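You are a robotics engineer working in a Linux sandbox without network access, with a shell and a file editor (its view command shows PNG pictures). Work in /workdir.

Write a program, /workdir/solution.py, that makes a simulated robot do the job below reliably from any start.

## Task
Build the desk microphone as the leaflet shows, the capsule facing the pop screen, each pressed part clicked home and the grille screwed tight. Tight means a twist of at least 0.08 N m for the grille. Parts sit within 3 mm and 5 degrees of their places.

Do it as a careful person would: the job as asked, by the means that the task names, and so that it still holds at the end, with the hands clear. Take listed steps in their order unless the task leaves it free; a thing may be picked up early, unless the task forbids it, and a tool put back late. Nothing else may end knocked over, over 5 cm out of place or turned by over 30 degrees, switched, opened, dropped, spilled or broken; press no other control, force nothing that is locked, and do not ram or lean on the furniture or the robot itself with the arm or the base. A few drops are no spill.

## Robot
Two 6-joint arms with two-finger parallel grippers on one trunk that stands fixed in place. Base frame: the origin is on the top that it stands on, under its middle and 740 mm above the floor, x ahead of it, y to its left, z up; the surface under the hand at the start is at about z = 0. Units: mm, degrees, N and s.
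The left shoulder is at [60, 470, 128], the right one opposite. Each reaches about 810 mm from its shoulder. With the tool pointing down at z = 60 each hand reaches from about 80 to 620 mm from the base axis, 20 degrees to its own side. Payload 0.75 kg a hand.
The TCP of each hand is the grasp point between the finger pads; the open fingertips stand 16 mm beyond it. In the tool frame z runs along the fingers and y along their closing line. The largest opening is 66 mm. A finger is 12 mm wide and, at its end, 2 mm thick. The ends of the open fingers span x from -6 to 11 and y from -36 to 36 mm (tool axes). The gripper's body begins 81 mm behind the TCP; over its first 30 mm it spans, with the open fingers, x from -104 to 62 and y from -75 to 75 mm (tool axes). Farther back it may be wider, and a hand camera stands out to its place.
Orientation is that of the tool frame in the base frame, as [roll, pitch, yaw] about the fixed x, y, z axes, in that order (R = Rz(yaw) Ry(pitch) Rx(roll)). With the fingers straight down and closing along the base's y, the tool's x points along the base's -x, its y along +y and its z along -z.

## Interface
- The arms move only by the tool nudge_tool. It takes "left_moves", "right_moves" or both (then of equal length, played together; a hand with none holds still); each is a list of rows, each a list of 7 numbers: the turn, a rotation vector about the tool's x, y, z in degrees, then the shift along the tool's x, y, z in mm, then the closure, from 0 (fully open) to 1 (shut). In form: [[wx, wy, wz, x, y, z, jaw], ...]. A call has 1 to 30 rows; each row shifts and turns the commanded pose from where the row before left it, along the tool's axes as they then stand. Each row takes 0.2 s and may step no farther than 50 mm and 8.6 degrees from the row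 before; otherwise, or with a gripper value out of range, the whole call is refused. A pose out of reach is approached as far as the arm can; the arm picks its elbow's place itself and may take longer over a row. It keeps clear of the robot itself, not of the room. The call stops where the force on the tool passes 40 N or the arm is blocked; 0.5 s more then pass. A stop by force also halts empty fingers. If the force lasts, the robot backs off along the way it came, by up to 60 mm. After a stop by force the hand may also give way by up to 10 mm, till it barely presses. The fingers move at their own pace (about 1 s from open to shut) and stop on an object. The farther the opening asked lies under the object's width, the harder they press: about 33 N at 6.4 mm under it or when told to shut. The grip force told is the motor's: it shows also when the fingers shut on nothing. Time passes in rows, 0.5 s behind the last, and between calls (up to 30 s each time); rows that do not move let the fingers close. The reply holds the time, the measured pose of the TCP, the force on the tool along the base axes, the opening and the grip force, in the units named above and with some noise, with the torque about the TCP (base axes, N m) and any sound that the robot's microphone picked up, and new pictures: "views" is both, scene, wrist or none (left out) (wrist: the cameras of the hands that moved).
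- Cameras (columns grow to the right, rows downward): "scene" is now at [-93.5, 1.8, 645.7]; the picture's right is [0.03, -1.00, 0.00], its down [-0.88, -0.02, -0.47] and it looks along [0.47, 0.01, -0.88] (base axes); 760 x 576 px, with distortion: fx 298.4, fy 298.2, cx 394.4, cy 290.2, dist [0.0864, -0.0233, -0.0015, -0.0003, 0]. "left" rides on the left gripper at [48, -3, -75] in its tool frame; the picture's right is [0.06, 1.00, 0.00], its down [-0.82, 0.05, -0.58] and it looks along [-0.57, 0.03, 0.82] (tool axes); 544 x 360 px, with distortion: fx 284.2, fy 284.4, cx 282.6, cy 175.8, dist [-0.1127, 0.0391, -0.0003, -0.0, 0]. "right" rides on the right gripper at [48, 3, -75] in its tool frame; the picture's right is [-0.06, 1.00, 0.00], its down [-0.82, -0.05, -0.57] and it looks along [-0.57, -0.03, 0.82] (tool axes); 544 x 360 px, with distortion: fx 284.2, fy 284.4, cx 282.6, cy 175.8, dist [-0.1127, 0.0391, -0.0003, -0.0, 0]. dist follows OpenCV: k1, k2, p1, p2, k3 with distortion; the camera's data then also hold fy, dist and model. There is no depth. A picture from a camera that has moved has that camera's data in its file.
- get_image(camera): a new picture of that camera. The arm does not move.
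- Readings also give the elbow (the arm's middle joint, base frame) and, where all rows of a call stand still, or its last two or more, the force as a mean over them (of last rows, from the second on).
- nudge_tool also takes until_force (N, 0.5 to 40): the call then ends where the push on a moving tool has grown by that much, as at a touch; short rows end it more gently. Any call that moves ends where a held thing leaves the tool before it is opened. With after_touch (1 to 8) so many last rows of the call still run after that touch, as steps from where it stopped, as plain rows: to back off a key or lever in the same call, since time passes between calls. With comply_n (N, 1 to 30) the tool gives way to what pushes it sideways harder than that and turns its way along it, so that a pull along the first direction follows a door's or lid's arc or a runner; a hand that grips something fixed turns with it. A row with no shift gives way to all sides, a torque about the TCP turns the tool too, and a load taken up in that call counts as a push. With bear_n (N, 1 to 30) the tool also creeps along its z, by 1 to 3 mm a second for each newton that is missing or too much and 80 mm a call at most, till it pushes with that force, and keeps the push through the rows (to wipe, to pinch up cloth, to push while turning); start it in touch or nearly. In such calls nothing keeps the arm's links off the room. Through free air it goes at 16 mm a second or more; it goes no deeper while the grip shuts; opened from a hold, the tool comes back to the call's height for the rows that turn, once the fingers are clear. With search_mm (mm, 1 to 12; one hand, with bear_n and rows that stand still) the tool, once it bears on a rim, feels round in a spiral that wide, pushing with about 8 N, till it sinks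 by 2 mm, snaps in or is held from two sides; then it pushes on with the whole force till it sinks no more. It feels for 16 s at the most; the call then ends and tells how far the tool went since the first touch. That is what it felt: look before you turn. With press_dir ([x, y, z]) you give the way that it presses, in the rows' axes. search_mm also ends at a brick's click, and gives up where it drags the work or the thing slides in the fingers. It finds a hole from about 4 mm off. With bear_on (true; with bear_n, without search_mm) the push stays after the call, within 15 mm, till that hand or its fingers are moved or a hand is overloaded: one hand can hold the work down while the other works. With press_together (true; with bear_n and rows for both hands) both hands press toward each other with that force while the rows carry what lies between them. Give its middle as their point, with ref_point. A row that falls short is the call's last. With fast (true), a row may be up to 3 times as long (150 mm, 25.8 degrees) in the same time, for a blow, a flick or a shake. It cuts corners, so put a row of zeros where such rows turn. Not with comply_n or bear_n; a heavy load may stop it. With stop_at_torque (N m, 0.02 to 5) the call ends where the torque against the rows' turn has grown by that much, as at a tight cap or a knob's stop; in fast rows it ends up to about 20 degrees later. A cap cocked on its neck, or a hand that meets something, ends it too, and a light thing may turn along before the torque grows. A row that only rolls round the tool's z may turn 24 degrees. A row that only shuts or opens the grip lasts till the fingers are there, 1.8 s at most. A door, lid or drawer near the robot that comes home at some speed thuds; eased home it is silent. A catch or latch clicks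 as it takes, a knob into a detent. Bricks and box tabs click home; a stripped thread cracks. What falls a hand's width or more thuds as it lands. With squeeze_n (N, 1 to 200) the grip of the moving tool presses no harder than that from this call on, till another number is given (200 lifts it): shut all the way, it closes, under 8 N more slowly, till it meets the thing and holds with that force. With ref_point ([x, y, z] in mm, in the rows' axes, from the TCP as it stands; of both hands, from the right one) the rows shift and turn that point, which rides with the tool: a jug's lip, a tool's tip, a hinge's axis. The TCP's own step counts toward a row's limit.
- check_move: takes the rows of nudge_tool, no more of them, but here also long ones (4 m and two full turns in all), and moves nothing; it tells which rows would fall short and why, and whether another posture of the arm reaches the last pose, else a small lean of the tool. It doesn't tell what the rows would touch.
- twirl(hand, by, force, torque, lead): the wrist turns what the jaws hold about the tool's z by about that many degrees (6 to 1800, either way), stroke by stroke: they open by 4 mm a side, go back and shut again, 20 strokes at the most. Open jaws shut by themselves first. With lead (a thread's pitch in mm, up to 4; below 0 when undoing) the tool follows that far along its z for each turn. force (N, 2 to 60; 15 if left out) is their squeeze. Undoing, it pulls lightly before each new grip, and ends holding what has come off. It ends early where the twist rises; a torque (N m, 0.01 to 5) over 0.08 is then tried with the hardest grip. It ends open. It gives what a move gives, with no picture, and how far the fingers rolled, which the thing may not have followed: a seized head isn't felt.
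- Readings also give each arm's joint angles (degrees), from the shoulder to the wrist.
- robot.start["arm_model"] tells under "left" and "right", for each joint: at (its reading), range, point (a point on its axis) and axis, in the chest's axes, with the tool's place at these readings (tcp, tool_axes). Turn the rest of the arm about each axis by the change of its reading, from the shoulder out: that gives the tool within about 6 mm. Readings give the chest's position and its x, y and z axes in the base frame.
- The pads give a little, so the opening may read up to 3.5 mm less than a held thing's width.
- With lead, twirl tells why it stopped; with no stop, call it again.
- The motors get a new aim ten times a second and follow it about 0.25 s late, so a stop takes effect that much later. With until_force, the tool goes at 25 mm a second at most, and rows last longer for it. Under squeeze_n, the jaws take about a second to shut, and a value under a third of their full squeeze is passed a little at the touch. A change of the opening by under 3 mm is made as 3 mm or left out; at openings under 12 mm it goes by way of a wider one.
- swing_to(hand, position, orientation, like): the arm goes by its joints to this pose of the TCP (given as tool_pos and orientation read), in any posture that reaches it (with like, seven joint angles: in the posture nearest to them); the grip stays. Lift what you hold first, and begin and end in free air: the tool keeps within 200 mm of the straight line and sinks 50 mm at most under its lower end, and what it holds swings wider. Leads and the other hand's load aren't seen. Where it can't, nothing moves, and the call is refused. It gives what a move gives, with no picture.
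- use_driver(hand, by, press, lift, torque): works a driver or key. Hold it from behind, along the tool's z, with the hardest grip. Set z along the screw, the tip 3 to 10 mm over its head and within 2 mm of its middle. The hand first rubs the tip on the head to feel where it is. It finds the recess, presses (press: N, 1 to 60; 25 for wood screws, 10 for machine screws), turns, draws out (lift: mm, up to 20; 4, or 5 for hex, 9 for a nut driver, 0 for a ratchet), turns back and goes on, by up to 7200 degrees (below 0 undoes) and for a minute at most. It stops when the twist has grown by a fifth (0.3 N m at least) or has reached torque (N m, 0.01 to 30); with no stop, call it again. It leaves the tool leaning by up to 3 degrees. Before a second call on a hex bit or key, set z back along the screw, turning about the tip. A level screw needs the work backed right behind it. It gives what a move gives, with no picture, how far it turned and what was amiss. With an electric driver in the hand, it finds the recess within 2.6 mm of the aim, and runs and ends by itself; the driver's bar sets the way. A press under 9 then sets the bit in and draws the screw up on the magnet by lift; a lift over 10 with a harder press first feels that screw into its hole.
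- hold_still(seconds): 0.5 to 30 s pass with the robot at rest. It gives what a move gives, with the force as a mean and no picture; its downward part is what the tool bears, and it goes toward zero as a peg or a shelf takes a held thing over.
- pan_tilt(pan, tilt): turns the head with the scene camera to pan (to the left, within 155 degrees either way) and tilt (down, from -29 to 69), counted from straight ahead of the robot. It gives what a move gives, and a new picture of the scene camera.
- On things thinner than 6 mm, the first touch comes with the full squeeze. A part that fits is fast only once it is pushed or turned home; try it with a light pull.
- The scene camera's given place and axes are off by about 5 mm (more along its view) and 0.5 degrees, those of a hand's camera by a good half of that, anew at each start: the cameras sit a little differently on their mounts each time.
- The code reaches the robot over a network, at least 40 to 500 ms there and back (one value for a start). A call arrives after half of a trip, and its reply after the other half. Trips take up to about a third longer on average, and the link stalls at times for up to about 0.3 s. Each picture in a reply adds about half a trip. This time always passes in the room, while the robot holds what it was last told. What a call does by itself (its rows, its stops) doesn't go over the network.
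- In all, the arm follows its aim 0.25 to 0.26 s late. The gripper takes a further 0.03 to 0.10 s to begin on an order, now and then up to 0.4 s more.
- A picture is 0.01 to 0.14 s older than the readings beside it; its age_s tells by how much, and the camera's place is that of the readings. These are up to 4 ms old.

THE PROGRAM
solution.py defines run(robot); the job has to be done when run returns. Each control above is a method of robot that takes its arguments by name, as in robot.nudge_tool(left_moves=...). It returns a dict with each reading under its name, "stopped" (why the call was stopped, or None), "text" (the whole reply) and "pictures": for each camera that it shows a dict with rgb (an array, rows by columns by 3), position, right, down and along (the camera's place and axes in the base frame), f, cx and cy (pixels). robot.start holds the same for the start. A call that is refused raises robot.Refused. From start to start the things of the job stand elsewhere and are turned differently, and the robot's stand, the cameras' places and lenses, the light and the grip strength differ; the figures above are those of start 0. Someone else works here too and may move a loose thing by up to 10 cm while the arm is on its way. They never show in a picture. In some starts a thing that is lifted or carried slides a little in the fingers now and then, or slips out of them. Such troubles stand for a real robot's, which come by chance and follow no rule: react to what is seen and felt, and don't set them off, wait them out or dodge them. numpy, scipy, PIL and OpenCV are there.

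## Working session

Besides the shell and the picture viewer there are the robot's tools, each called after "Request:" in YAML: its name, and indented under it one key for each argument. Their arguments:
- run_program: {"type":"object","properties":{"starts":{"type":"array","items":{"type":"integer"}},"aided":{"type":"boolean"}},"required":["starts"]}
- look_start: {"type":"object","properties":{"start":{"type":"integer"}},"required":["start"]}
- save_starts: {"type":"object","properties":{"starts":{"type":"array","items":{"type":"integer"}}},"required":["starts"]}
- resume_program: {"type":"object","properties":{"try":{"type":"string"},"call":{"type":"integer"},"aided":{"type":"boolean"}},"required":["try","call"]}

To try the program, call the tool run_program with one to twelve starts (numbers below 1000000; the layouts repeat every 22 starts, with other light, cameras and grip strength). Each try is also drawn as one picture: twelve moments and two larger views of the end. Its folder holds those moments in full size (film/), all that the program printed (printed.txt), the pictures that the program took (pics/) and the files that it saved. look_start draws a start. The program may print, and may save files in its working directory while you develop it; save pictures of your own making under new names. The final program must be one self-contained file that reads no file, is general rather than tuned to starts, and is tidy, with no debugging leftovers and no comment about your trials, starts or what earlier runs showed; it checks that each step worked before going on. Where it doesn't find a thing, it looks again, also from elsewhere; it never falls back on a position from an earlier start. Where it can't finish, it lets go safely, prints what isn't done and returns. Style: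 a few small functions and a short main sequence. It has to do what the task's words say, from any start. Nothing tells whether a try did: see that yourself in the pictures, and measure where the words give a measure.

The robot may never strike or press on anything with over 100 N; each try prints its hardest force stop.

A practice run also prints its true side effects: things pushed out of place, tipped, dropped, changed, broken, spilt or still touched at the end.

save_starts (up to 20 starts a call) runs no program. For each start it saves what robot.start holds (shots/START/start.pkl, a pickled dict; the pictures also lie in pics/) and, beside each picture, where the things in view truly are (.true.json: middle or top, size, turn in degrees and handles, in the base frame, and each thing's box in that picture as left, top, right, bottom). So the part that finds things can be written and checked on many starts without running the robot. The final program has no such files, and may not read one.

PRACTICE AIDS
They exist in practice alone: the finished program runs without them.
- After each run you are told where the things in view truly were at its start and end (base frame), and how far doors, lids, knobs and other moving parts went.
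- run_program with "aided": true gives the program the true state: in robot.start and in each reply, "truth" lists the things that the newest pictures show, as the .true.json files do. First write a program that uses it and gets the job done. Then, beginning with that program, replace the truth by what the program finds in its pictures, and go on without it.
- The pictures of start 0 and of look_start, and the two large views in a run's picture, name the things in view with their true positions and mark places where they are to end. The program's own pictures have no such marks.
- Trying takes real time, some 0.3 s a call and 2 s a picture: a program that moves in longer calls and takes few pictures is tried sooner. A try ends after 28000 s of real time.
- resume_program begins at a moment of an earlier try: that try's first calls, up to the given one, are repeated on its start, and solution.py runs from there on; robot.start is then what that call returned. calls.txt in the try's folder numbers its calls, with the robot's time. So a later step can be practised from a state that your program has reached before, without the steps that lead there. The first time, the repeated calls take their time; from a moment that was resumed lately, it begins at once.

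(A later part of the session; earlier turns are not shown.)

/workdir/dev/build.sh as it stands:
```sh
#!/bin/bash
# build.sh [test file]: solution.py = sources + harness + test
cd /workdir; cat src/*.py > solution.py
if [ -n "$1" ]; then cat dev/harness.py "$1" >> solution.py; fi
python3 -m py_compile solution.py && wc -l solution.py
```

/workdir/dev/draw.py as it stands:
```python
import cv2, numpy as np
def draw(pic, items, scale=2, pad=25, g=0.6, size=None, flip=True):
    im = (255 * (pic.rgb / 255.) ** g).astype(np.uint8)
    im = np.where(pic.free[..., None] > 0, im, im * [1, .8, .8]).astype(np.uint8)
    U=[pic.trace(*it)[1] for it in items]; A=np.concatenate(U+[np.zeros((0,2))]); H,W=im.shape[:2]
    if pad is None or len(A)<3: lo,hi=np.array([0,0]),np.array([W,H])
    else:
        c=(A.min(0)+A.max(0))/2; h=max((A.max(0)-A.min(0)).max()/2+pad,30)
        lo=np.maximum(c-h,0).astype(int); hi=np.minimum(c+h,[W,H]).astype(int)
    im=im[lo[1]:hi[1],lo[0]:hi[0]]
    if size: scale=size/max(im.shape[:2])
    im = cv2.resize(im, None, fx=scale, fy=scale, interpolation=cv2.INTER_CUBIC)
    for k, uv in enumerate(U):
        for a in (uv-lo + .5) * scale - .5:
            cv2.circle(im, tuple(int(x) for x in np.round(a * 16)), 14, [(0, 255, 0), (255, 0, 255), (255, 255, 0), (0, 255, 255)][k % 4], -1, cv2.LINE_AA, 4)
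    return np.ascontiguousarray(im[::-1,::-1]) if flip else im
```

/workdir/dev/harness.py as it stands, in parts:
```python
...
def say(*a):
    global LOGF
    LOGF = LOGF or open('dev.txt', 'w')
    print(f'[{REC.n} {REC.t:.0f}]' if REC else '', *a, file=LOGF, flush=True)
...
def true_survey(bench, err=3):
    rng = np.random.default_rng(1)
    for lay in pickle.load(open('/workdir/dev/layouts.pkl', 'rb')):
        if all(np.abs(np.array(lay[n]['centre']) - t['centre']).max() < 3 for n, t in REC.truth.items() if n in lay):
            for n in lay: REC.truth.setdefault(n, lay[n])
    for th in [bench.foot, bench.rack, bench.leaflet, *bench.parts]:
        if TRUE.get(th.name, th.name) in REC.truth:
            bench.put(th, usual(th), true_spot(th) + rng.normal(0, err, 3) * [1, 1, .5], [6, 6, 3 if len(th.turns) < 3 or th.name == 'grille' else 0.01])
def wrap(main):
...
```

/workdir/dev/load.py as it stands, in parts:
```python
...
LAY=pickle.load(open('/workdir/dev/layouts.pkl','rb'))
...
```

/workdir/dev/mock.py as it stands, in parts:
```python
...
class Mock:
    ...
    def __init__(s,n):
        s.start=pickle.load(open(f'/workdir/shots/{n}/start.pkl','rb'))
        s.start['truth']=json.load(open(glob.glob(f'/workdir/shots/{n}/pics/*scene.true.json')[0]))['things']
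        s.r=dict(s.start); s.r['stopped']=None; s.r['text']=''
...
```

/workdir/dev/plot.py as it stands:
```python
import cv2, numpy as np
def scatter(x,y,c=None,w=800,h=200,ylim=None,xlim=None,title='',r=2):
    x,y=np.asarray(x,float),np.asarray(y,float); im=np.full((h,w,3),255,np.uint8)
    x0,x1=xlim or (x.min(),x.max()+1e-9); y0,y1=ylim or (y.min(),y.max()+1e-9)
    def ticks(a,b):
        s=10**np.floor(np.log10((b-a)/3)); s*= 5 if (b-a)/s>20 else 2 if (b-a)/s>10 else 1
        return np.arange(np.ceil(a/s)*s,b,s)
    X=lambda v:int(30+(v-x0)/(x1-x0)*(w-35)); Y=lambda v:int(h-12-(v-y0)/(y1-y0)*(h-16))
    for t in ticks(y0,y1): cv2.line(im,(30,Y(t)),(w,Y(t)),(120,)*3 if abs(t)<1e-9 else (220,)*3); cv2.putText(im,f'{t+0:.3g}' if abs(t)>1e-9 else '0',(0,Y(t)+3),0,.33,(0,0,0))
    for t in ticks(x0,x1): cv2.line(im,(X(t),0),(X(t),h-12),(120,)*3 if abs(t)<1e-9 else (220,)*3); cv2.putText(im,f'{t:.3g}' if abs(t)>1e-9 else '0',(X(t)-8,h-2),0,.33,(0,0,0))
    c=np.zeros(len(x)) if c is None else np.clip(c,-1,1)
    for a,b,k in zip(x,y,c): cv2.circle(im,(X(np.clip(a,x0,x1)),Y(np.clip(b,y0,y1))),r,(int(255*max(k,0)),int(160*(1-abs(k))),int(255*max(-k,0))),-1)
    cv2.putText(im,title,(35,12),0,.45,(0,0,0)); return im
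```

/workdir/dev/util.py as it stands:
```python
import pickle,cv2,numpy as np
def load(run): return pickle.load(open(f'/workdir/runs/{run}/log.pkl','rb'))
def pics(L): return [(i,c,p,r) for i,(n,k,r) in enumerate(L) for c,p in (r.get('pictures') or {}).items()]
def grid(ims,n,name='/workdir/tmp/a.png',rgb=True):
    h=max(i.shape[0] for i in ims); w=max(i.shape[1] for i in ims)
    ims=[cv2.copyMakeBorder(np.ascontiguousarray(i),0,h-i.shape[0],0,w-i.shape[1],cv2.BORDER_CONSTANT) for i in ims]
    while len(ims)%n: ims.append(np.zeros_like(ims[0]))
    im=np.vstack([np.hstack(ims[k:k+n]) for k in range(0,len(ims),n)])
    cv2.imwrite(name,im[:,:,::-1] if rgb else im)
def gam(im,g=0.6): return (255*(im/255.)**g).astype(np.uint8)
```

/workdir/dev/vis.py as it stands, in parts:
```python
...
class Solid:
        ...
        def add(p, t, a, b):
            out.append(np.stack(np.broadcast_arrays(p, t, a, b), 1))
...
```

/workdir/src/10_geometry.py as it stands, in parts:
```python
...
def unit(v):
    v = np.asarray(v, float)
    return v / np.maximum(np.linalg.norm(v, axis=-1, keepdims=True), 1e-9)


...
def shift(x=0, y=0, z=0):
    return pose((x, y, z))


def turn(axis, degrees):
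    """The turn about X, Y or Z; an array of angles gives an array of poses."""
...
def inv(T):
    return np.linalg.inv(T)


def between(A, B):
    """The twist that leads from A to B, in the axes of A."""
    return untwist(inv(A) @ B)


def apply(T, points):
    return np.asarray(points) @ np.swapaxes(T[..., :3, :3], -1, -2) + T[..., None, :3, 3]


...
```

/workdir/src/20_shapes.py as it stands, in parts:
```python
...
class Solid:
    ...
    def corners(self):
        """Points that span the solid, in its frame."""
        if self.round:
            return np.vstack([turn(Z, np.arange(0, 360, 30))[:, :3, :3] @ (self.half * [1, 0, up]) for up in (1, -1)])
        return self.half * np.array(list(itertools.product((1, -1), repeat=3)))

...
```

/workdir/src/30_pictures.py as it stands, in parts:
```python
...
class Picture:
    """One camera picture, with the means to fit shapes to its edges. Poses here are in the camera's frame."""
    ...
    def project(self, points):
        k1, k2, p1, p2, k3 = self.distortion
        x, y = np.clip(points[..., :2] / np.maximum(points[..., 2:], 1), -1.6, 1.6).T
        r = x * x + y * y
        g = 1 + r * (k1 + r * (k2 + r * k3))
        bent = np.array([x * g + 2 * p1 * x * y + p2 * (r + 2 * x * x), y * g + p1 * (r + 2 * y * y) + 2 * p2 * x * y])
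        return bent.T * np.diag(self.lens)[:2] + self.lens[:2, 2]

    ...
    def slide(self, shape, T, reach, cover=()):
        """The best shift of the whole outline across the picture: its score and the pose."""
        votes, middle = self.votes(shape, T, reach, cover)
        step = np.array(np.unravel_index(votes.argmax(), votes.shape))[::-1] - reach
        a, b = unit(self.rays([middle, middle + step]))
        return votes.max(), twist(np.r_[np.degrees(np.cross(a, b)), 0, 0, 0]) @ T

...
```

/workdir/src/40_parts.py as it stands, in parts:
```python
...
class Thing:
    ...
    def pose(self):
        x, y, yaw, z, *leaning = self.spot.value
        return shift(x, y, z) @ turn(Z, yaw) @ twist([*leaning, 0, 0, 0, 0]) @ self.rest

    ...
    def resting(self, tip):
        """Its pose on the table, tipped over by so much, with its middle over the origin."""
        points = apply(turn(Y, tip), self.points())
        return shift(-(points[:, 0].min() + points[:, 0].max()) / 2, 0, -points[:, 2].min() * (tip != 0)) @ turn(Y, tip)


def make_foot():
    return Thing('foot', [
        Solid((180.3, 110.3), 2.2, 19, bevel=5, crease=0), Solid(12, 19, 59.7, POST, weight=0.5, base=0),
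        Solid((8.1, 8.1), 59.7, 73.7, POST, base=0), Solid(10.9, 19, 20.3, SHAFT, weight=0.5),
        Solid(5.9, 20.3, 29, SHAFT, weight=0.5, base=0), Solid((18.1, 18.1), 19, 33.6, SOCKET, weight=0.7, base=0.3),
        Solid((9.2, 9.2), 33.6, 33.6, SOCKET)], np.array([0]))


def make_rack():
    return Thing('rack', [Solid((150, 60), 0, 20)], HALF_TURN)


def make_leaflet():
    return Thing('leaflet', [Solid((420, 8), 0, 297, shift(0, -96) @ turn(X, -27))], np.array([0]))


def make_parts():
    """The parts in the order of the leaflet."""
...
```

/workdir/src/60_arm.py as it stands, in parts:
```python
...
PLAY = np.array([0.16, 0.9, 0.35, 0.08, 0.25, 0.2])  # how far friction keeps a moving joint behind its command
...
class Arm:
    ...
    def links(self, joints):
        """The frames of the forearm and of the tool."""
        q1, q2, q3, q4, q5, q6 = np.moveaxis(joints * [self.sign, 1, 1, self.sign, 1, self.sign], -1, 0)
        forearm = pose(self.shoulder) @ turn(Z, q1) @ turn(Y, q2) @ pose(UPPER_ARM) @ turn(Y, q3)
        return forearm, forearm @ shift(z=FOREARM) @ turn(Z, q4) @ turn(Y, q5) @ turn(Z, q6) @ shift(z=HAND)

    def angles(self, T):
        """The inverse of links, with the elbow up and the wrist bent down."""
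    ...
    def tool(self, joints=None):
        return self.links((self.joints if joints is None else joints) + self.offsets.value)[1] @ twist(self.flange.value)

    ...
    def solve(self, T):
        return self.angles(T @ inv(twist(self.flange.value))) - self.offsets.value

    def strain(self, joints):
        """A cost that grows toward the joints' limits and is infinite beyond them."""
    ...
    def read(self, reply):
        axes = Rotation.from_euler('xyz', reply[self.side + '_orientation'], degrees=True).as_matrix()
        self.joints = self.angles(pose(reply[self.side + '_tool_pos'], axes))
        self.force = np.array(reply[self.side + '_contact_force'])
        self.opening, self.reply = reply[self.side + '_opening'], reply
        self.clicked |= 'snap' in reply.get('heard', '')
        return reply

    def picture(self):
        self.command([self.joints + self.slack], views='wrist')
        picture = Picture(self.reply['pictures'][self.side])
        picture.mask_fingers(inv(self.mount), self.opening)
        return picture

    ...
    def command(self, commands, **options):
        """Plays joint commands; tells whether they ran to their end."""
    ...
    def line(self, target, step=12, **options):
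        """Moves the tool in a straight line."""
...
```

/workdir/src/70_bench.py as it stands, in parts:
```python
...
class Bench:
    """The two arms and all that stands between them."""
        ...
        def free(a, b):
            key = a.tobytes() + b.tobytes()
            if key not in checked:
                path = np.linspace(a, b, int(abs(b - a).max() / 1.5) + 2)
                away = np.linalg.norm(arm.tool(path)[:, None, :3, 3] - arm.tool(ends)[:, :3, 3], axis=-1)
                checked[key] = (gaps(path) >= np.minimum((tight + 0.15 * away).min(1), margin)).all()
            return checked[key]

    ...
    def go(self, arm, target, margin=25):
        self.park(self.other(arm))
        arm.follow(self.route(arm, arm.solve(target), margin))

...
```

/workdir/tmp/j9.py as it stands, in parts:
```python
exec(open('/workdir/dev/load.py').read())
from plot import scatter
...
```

View /workdir/tmp/a.png

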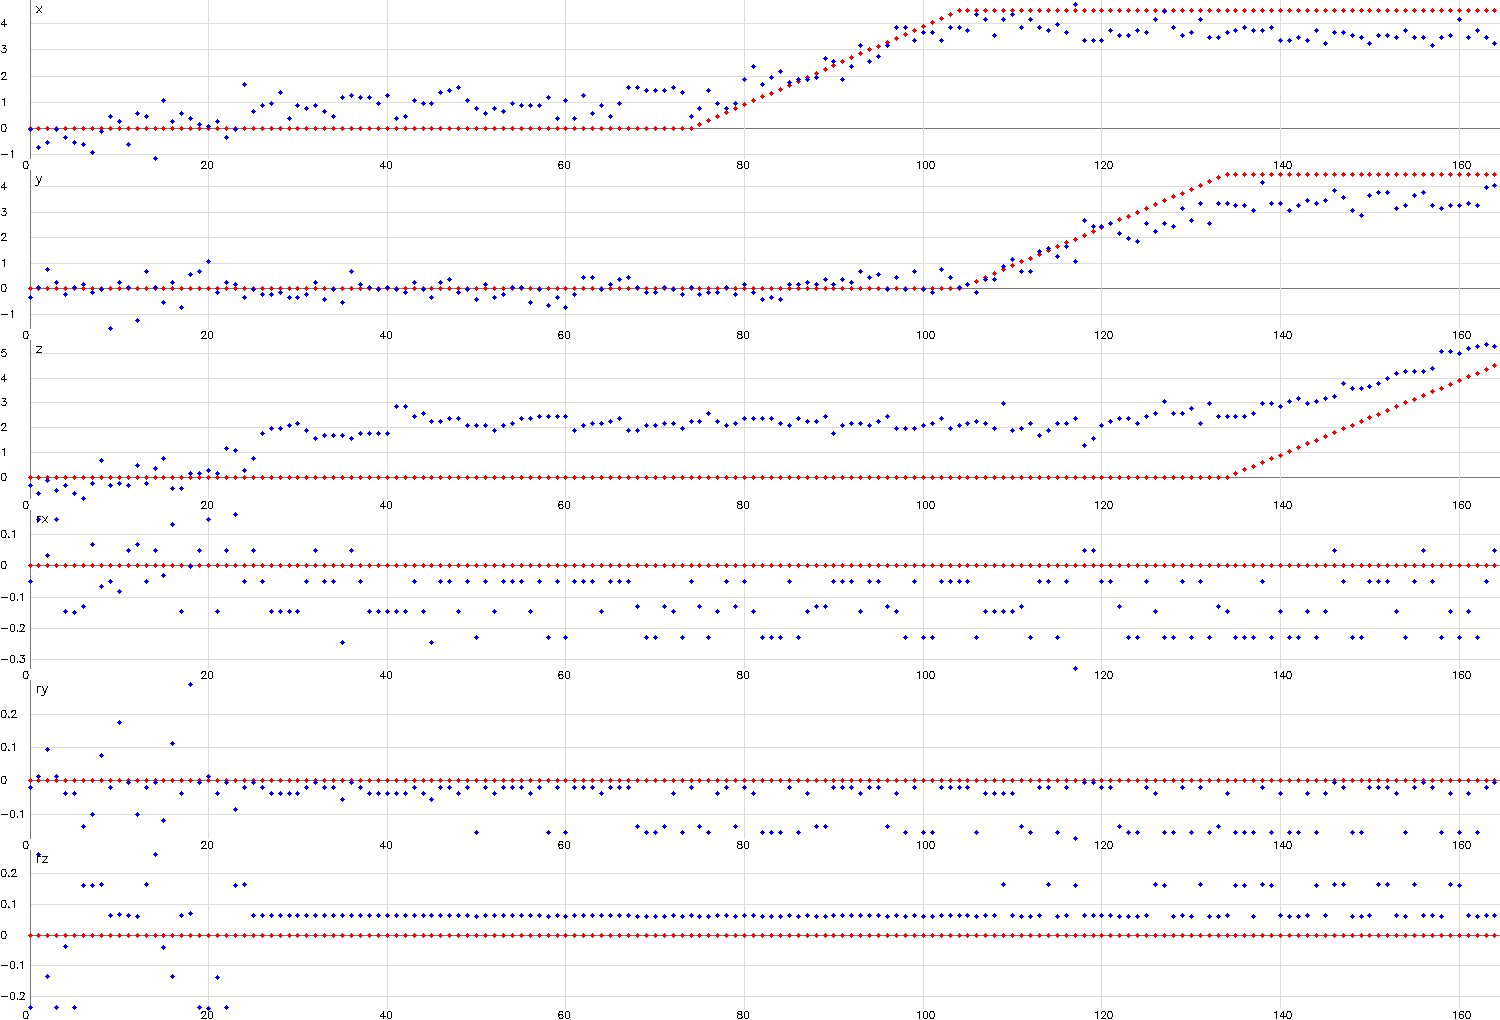

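```bash
cd /workdir; cat > dev/t4.py <<'E'
def main(robot):
    b = Bench(robot); true_survey(b); rng = np.random.default_rng(0); out = []
    arm = b.arms[0]; point = np.array([3, 0, 25.])
    def at(c, v): return arm.angles(pose(v) @ arm.links(c)[1])
    for place, yaw, tilt in (([200, 20, 190], 100, 0), ([190, 120, 80], 140, 0), ([130, 280, 90], 100, 15), ([200, 0, 170], 95, -50), ([150, 80, 150], 130, -60), ([180, -30, 130], 90, -15)):
        target = shift(*place) @ turn(Z, yaw) @ turn(Y, 180 + tilt)
        if not np.isfinite(arm.strain(arm.solve(target))): say('skip', place); continue
        for V in (1, 2):
            b.go(arm, shift(z=30) @ target); arm.line(target)
            c = arm.joints + arm.slack; errs = []; downs = []
            def miss(): return apply(target, [point])[0] - apply(arm.tool(), [point])[0]
            d = arm.solve(shift(z=10) @ target) - arm.solve(target); sgn = np.where(d > -0.01, 1, -1)
            m, dq = miss(), arm.solve(target) - arm.joints
            for k in range(9):
                gain = 0 if k == 0 else 1 if k == 1 else 0.5
                if V == 1:
                    c = c + gain * dq
                    arm.command([c + 2 * PLAY * sgn, c + d + 2.4 * PLAY * sgn, c + d + 2.4 * PLAY * sgn, c + d, c + .5 * d, c + .15 * d, c, c])
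                else:
                    c = c + gain * dq if k < 2 else at(c, gain * m)
                    side = 4.5 * unit(np.cross(Z, target[:3, 3] - arm.shoulder))
                    arm.command([at(c, 18 * Z + side)] * 2 + [at(c, h * Z) for h in (12, 6, 2, 0, 0)])
                m, dq = miss(), arm.solve(target) - arm.joints; errs.append([*m, np.linalg.norm(between(arm.tool(), target)[:3])])
                if k >= 4:
                    arm.command([at(c, -h * Z) for h in (2.5, 5, 5)]); downs.append(m - miss())
            errs = np.array(errs); downs = np.array(downs)
            say(place, tilt, arm.joints.round(), 'V', V, 'lat', np.hypot(*errs.T[:2]).round(1), 'z', errs[:, 2].round(1), 'rot', errs[-1, 3].round(1))
            say('      descent mean', downs.mean(0), 'std', downs.std(0))
run = wrap(main)
E
dev/build.sh dev/t4.py
```

```text
1261 solution.py
```

Request:
run_program:
  starts: [0]
  aided: true

```text
start 0: the program ran to its end; ended at 195 s after 104 calls; force stops 0; side effects: none; picture: runs/021_start0/film.png
truly, at the start (base frame, mm): microphone foot middle [213.0, 25.0, 37.0], turned 124.0 degrees; stem tube middle [50.0, 201.0, 15.0], turned 50.0 degrees; rubber damper middle [171.0, 181.0, 6.0], turned -154.0 degrees; brass band middle [111.0, 306.0, 5.0], turned 46.0 degrees; body sleeve middle [353.0, 255.0, 32.0], turned 2.0 degrees; gain knob middle [26.0, -187.0, 9.0], turned 173.0 degrees; bottom cup middle [251.0, 260.0, 13.0], turned 110.0 degrees; circuit board middle [310.0, -151.0, 37.0], turned -97.0 degrees; capsule deck middle [174.0, -265.0, 12.0], turned 108.0 degrees; capsule middle [77.0, -132.0, 6.0], turned -169.0 degrees; grille middle [380.0, -359.0, 25.0], turned 118.0 degrees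; pop screen middle [297.0, -255.0, 109.0], turned -97.0 degrees; parts rack middle [304.0, -206.0, 10.0], turned -97.0 degrees; microphone leaflet middle [483.0, -55.0, 133.0], turned -83.0 degrees
truly, at the end (base frame, mm): microphone foot middle [213.0, 25.0, 37.0], turned 124.0 degrees; stem tube middle [50.0, 201.0, 15.0], turned 50.0 degrees; rubber damper middle [171.0, 181.0, 6.0], turned -154.0 degrees; brass band middle [111.0, 306.0, 5.0], turned 46.0 degrees; body sleeve middle [353.0, 255.0, 32.0], turned 2.0 degrees; gain knob middle [26.0, -187.0, 9.0], turned 173.0 degrees; capsule deck middle [174.0, -265.0, 12.0], turned 108.0 degrees; capsule middle [77.0, -132.0, 6.0], turned -169.0 degrees; grille middle [380.0, -359.0, 25.0], turned 118.0 degrees; pop screen middle [297.0, -255.0, 109.0], turned -97.0 degrees; parts rack middle [304.0, -206.0, 10.0], turned -97.0 degrees; microphone leaflet middle [483.0, -55.0, 133.0], turned -83.0 degrees
calls 104 time 195.2 cpu 1
```

```bash
cd /workdir; cat runs/021_start0/dev.txt | cut -c1-220
```

```text
[0 0] skip [200, 20, 190]
[18 37] [190, 120, 80] 0 [  69.   10.  108.    0.   62. -150.] V 1 lat [2.2 0.8 0.1 0.5 0.1 0.7 1.  0.6 0.1] z [ 0.2  0.4 -0.2  0.5  0.2  0.2  0.4 -0.3 -0.1] rot 0.2
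[18 37]       descent mean [ 0.08 -0.03 -4.66] std [0.16 0.19 0.34]
[35 66] [190, 120, 80] 0 [  70.    9.  108.    0.   62. -150.] V 2 lat [1.7 0.7 0.5 0.4 0.1 0.7 0.6 0.1 0.5] z [-0.5 -0.   0.7  0.2  0.3  1.3  0.8  0.3 -0.5] rot 0.2
[35 66]       descent mean [ 0.05 -0.45 -2.31] std [0.06 0.42 0.56]
[53 106] [130, 280, 90] 15 [ 66. -33. 150.   5.  49. 164.] V 1 lat [1.4 0.1 0.2 0.2 0.7 0.4 0.4 0.5 0.5] z [ 2.7 -0.3  0.1 -0.   0.  -0.1 -0.  -0.3 -0.8] rot 0.4
[53 106]       descent mean [ 0.24  0.01 -4.7 ] std [0.27 0.39 0.3 ]
[70 134] [130, 280, 90] 15 [ 67. -34. 150.   4.  49. 164.] V 2 lat [1.2 0.3 0.6 0.2 0.3 0.3 0.1 1.  0.5] z [-1.1  0.  -0.3  0.   0.  -0.1 -0.4 -0.3 -0.2] rot 0.4
[70 134]       descent mean [ 0.16 -0.3  -4.62] std [0.12 0.42 0.12]
[70 134] skip [200, 0, 170]
[70 134] skip [150, 80, 150]
[87 167] [180, -30, 130] -15 [ 78.  50.  32.  -3. 113. 167.] V 1 lat [2.  0.7 0.2 0.4 0.5 0.7 0.1 0.4 0.6] z [ 1.7  0.1  0.9  0.2  0.1 -0.1 -0.  -0.3 -0.8] rot 0.2
[87 167]       descent mean [ 0.11  0.35 -4.7 ] std [0.26 0.2  0.41]
[104 195] [180, -30, 130] -15 [ 78.  50.  31.  -4. 113. 167.] V 2 lat [3.1 0.4 0.3 0.9 0.7 0.1 0.2 0.6 0.9] z [ 3.9 -0.5 -1.   0.4  1.   0.3 -0.  -0.3 -0.3] rot 0.4
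[104 195]       descent mean [-0.04 -0.12 -4.92] std [0.05 0.67 0.38]
```

```bash
cd /workdir; cat > tmp/s2.py <<'E'
exec(open('/workdir/dev/load.py').read())
ims=[]
for n in eval(sys.argv[1]):
    s=pickle.load(open(f'/workdir/shots/{n}/start.pkl','rb')); p=Picture(s['pictures']['scene'])
    uv=p.project(apply(inv(p.camera),np.array([[x,y,0] for x in (-60,520) for y in (-450,450)]))); c=uv.mean(0).astype(int)
    ims.append(np.ascontiguousarray(p.rgb[max(c[1]-170,0):c[1]+150,max(c[0]-260,0):c[0]+260])); cv2.putText(ims[-1],str(n),(5,20),0,.7,(255,255,0),2)
grid(ims,3)
E
python3 tmp/s2.py "[1,2,3,4,6,7,10,14,17]"
```

```text
(no output)
```

View /workdir/tmp/a.png

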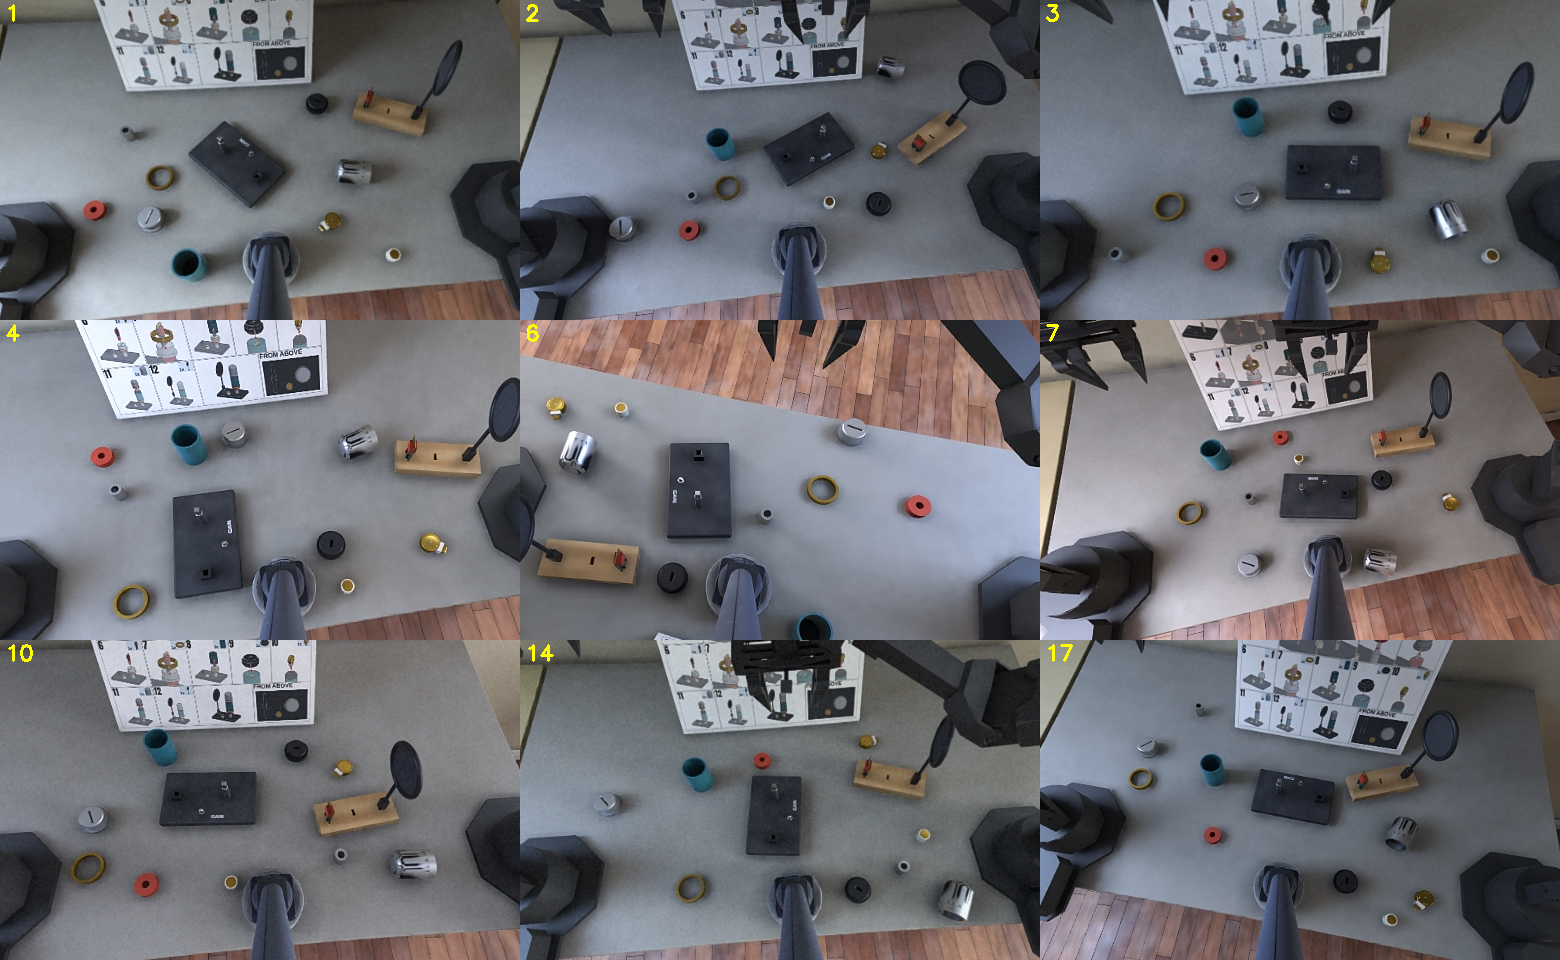

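```bash
cd /workdir; cat > tmp/c1.py <<'E'
exec(open('/workdir/dev/load.py').read())
L=pickle.load(open('/workdir/runs/016_start12/calls.pkl','rb'))
for i in range(411,417):
    n,k,r=L[i]; print(i+1,np.round(k['right_moves'],1).tolist(),r['stopped'],r['right_tool_pos'],r['right_contact_force'],[l for l in r['text'].split('\n') if not re.match(r'(left|right_|time|chest|head|right joints)',l)])
for d in sorted(glob.glob('/workdir/runs/01[0-6]*')):
    if not os.path.exists(d+'/calls.pkl'): continue
    L=pickle.load(open(d+'/calls.pkl','rb')); last={}; touched=set()
    for i,(n,k,r) in enumerate(L):
        for t in r.get('truth') or []:
            c=np.array(t['centre'])
            if t['name'] in last:
                j,c0,y0=last[t['name']]
                if np.linalg.norm(c-c0)>12 and abs(c[2]-c0[2])<1.5 and t['name'] not in touched:
                    near=[(m+1,round(min(np.linalg.norm(np.array(L[m][2][s+'_tool_pos'])-c0) for s in('left','right')))) for m in range(j,i+1) if 'left_tool_pos' in L[m][2]]
                    print(d[-12:],t['name'],c0,c,y0,t['yaw'],'calls',j+1,i+1,'dist',near[-5:], 'min',min(near,key=lambda x:x[1]))
                if abs(c[2]-c0[2])>3: touched.add(t['name'])
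            last[t['name']]=(i,c,t['yaw'])
E
sed -i '1s/^/import os\n/' tmp/c1.py; python3 tmp/c1.py
python3 - <<'E'
exec(open('/workdir/dev/load.py').read())
for n,l in enumerate(LAY):
    s=pickle.load(open(f'/workdir/shots/{n}/start.pkl','rb'))
    r=l['parts rack']; T=inv(shift(*r['centre'][:2])@turn(Z,r['yaw']))
    f=lambda nm:(apply(T,[l[nm]['centre']])[0].round().tolist(),(l[nm]['yaw']-r['yaw'])%360)
    lf=l.get('microphone leaflet')
    print(n,*f('circuit board'),*f('pop screen'),'leaf',lf and (lf['centre'][:2],lf['yaw']),np.round(s['left_tool_pos']),np.round(s['right_tool_pos']),round(s['pictures']['scene']['f']))
E
```

```text
412 [[-0.3, 1.1, -0.0, 3.4, 0.5, 7.7, 1.0]] None [146.2, 53.6, 153.9] [0.9, 1.3, 28.0] []
413 [[-0.3, 1.1, 0.0, 3.3, 0.6, 7.6, 1.0]] None [146.2, 53.6, 153.8] [2.2, 6.0, 37.6] []
414 [[-0.3, 1.1, 0.0, 3.2, 0.6, 7.7, 1.0]] None [146.3, 53.4, 153.7] [1.8, 2.8, 38.8] []
415 [[2.0, -6.9, 0.1, -15.2, -0.1, -47.2, 1.0]] None [146.1, 57.0, 186.5] [0.6, 1.6, -0.7] []
416 [[0.0, 0.0, 0.0, 0.0, 0.0, 0.0, 0.0]] None [145.4, 57.7, 189.1] [0.2, 3.0, -0.4] []
417 [[2.1, -5.8, 0.1, -11.6, -3.3, -41.6, 0.0], [0.0, 0.0, 0.1, 0.6, -0.3, -11.2, 0.0], [0.0, 0.0, 0.1, 0.6, -0.3, -11.2, 0.0], [0.0, 0.0, 0.1, 0.6, -0.3, -11.2, 0.0], [0.0, 0.0, 0.1, 0.6, -0.3, -11.2, 0.0]] None [144.5, 35.8, 270.1] [-0.5, 0.3, -1.9] []
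s/011_start5 grille [ 156. -264.   25.] [ 150. -182.   25.] -115.0 21.0 calls 59 60 dist [(59, 208), (60, 79)] min (60, 79)
s/011_start6 microphone leaflet [-199.  -99.  133.] [-254. -115.  133.] 87.0 90.0 calls 26 27 dist [(26, 383), (27, 249)] min (27, 249)
s/014_start9 stem tube [174. 266.  15.] [175. 211.  15.] 155.0 154.0 calls 77 78 dist [(78, 56)] min (78, 56)
s/016_start0 bottom cup [251. 260.  13.] [254. 208.  13.] 110.0 108.0 calls 188 189 dist [(189, 59)] min (189, 59)
s/016_start2 body sleeve [240. 150.  32.] [231.  96.  32.] 99.0 93.0 calls 274 275 dist [(275, 123)] min (275, 123)
s/016_start9 capsule deck [  80. -283.   12.] [   6. -238.   12.] 160.0 -178.0 calls 410 411 dist [(411, 52)] min (411, 52)
0 [-55.0, -1.0, 37.0] 0.0 [49.0, -1.0, 109.0] 0.0 leaf ([483.0, -55.0], -83.0) [334. 475. 304.] [ 396. -470.  205.] 298
1 [-55.0, -2.0, 37.0] 0.0 [49.0, 0.0, 109.0] 0.0 leaf ([506.0, 81.0], -91.0) [308. 409. 353.] [ 396. -469.  205.] 330
2 [-56.0, 1.0, 37.0] 0.0 [50.0, 0.0, 109.0] 0.0 leaf ([510.0, 9.0], -91.0) [290. 204. 317.] [282. -68. 290.] 310
3 [-55.0, -0.0, 37.0] 0.0 [50.0, 1.0, 109.0] 0.0 leaf ([480.0, 25.0], -88.0) [296. 195. 286.] [341. -95. 223.] 364
4 [-55.0, -0.0, 37.0] 0.0 [50.0, 0.0, 109.0] 0.0 leaf ([481.0, 64.0], -91.0) [344. 362. 291.] [ 396. -470.  205.] 379
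5 [-55.0, -0.0, 37.0] 0.0 [50.0, -1.0, 109.0] 0.0 leaf ([478.0, -40.0], -90.0) [304. 183. 254.] [ 325. -141.  250.] 370
6 [-55.0, -0.0, 37.0] 0.0 [50.0, -1.0, 109.0] 0.0 leaf None [396. 365. 226.] [290.  -6. 223.] 385
7 [-55.0, 1.0, 37.0] 0.0 [50.0, -0.0, 109.0] 0.0 leaf ([495.0, 11.0], -88.0) [368. 296. 226.] [282. -68. 266.] 289
8 [-55.0, 0.0, 37.0] 0.0 [50.0, -0.0, 109.0] 0.0 leaf ([454.0, 76.0], -87.0) [333. 405. 268.] [ 396. -470.  204.] 281
9 [-55.0, -0.0, 37.0] 0.0 [50.0, -1.0, 109.0] 0.0 leaf ([473.0, 43.0], -91.0) [334. 118. 224.] [ 325. -141.  248.] 286
10 [-56.0, -1.0, 37.0] 0.0 [49.0, -0.0, 109.0] 0.0 leaf ([471.0, 93.0], -91.0) [273. 376. 331.] [ 396. -470.  204.] 351
11 [-55.0, -0.0, 37.0] 0.0 [50.0, 1.0, 109.0] 0.0 leaf ([481.0, -13.0], -88.0) [292. 201. 282.] [344. -85. 222.] 301
12 [-55.0, -0.0, 37.0] 0.0 [50.0, -0.0, 109.0] 0.0 leaf ([508.0, 155.0], -90.0) [377. 413. 249.] [ 396. -470.  204.] 374
13 [-55.0, 0.0, 37.0] 0.0 [50.0, 0.0, 109.0] 0.0 leaf ([493.0, -42.0], -88.0) [307. 286. 332.] [350. -59. 224.] 364
14 [-54.0, 0.0, 37.0] 0.0 [50.0, -0.0, 109.0] 0.0 leaf ([507.0, 28.0], -88.0) [296. 296. 331.] [290. -12. 223.] 323
15 [-54.0, 1.0, 37.0] 0.0 [50.0, 0.0, 109.0] 0.0 leaf None [285. 360. 330.] [ 396. -470.  205.] 368
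16 [-55.0, -0.0, 37.0] 0.0 [50.0, -0.0, 109.0] 0.0 leaf None [356. 410. 302.] [ 396. -470.  205.] 343
17 [-55.0, 1.0, 37.0] 0.0 [50.0, -0.0, 109.0] 0.0 leaf ([482.0, -36.0], -92.0) [309. 321. 287.] [ 396. -470.  205.] 298
18 [-55.0, 1.0, 37.0] 0.0 [50.0, 1.0, 109.0] 0.0 leaf ([488.0, 33.0], -87.0) [279.  81. 272.] [ 303. -183.  296.] 319
19 [-55.0, 0.0, 37.0] 0.0 [50.0, 0.0, 109.0] 0.0 leaf ([483.0, -53.0], -91.0) [310. 173. 269.] [287. -42. 262.] 304
20 [-55.0, 0.0, 37.0] 0.0 [50.0, 0.0, 109.0] 0.0 leaf ([474.0, 87.0], -95.0) [321. 149. 226.] [ 365. -204.  226.] 291
21 [-55.0, -1.0, 37.0] 0.0 [50.0, -0.0, 109.0] 0.0 leaf ([431.0, 81.0], -86.0) [325. 142. 225.] [ 336. -112.  225.] 309
```

```bash
cd /workdir; cat >> dev/load.py <<'E'
TRUE = {'foot': 'microphone foot', 'rack': 'parts rack', 'leaflet': 'microphone leaflet'}
def usual(th): return shift(z=6.2) if th.name in ('circuit board', 'pop screen') else th.resting(th.tips[0])
def shot(n):
    s=pickle.load(open(f'/workdir/shots/{n}/start.pkl','rb'))
    tr={t['name']:t for t in json.load(open(glob.glob(f'/workdir/shots/{n}/pics/*scene.true.json')[0]))['things']}
    return s,tr
import json,os
E
cat > tmp/c2.py <<'E'
exec(open('/workdir/dev/load.py').read())
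from plot import scatter
S={}
for n in range(0,40):
    s,tr=shot(n); p=Picture(s['pictures']['scene']); C=inv(p.camera)
    lg=np.log(cv2.GaussianBlur(p.rgb.astype(np.float32),(0,0),.7)+8)
    uv=p.project(apply(C,np.array([[x,y,0] for x in range(0,380,10) for y in range(-330,330,10)]))).round().astype(int)
    lg-=np.median(lg[uv[:,1],uv[:,0]],0); F=np.dstack([lg.mean(2),lg[...,0]-lg[...,1],lg[...,2]-lg[...,1]])
    for th in [make_foot(),make_rack(),make_leaflet(),*make_parts()]:
        t=tr.get(TRUE.get(th.name,th.name))
        if not t: continue
        T=C@shift(*t['centre'][:2])@turn(Z,t['yaw'])@usual(th); q,T=p.slide(th.shape,T,5)
        m=np.zeros(p.free.shape,np.uint8)
        for so in th.shape: cv2.fillConvexPoly(m,cv2.convexHull(p.project(apply(T@so.frame,so.corners())).round().astype(np.int32)),1)
        m=cv2.erode(m,np.ones((2,2),np.uint8))
        if m.sum()>10: S.setdefault(th.name,[]).append((q,F[m>0]))
ims=[]
for k,v in S.items():
    M=np.array([np.r_[f.mean(0),f.std(0)] for q,f in v]); print(k.ljust(14),'q %.2f %.2f'%(np.median([q for q,f in v]),min(q for q,f in v)),'mean',np.median(M,0),'spread',M.std(0))
    A=np.concatenate([f[np.random.choice(len(f),40)] for q,f in v]); ims.append(scatter(A[:,1],A[:,2],A[:,0]*1.5,w=300,h=250,xlim=(-1.5,1.5),ylim=(-1.8,.6),title=k,r=1))
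grid(ims,5)
E
python3 tmp/c2.py
```

```text
foot           q 0.64 0.56 mean [-0.75 -0.05  0.1   0.19  0.02  0.03] spread [0.04 0.01 0.01 0.02 0.   0.  ]
rack           q 0.56 0.48 mean [-0.19  0.19 -0.26  0.28  0.1   0.08] spread [0.06 0.01 0.01 0.02 0.01 0.01]
leaflet        q 0.56 0.31 mean [ 0.01 -0.01  0.02  0.64  0.05  0.04] spread [0.21 0.01 0.02 0.15 0.01 0.  ]
gain knob      q 0.77 0.57 mean [-0.06  0.1  -0.3   0.27  0.1   0.32] spread [0.07 0.02 0.06 0.09 0.01 0.03]
stem tube      q 0.55 0.39 mean [-0.34 -0.01  0.02  0.32  0.02  0.02] spread [0.1  0.01 0.02 0.05 0.   0.01]
rubber damper  q 0.82 0.69 mean [-0.43  0.74 -0.1   0.29  0.17  0.04] spread [0.1  0.02 0.02 0.07 0.03 0.01]
bottom cup     q 0.44 0.30 mean [-0.08 -0.03  0.04  0.23  0.02  0.04] spread [0.1  0.01 0.02 0.05 0.01 0.01]
circuit board  q 0.50 0.26 mean [-0.63  0.41 -0.24  0.27  0.29  0.12] spread [0.07 0.04 0.03 0.03 0.04 0.03]
brass band     q 0.78 0.73 mean [-0.48  0.08 -0.25  0.22  0.09  0.27] spread [0.08 0.02 0.04 0.06 0.01 0.04]
body sleeve    q 0.80 0.68 mean [-0.83 -0.6   0.13  0.53  0.16  0.04] spread [0.15 0.1  0.02 0.08 0.02 0.01]
capsule deck   q 0.72 0.16 mean [-1.05 -0.02  0.07  0.24  0.02  0.03] spread [0.13 0.01 0.02 0.04 0.01 0.01]
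capsule        q 0.61 0.53 mean [-0.24  0.16 -0.55  0.28  0.07  0.28] spread [0.13 0.02 0.04 0.04 0.01 0.03]
grille         q 0.40 0.24 mean [-0.2  -0.01  0.03  0.41  0.03  0.04] spread [0.13 0.02 0.02 0.08 0.01 0.01]
pop screen     q 0.73 0.15 mean [-0.8  -0.03  0.09  0.27  0.06  0.09] spread [0.09 0.02 0.02 0.04 0.01 0.01]
```

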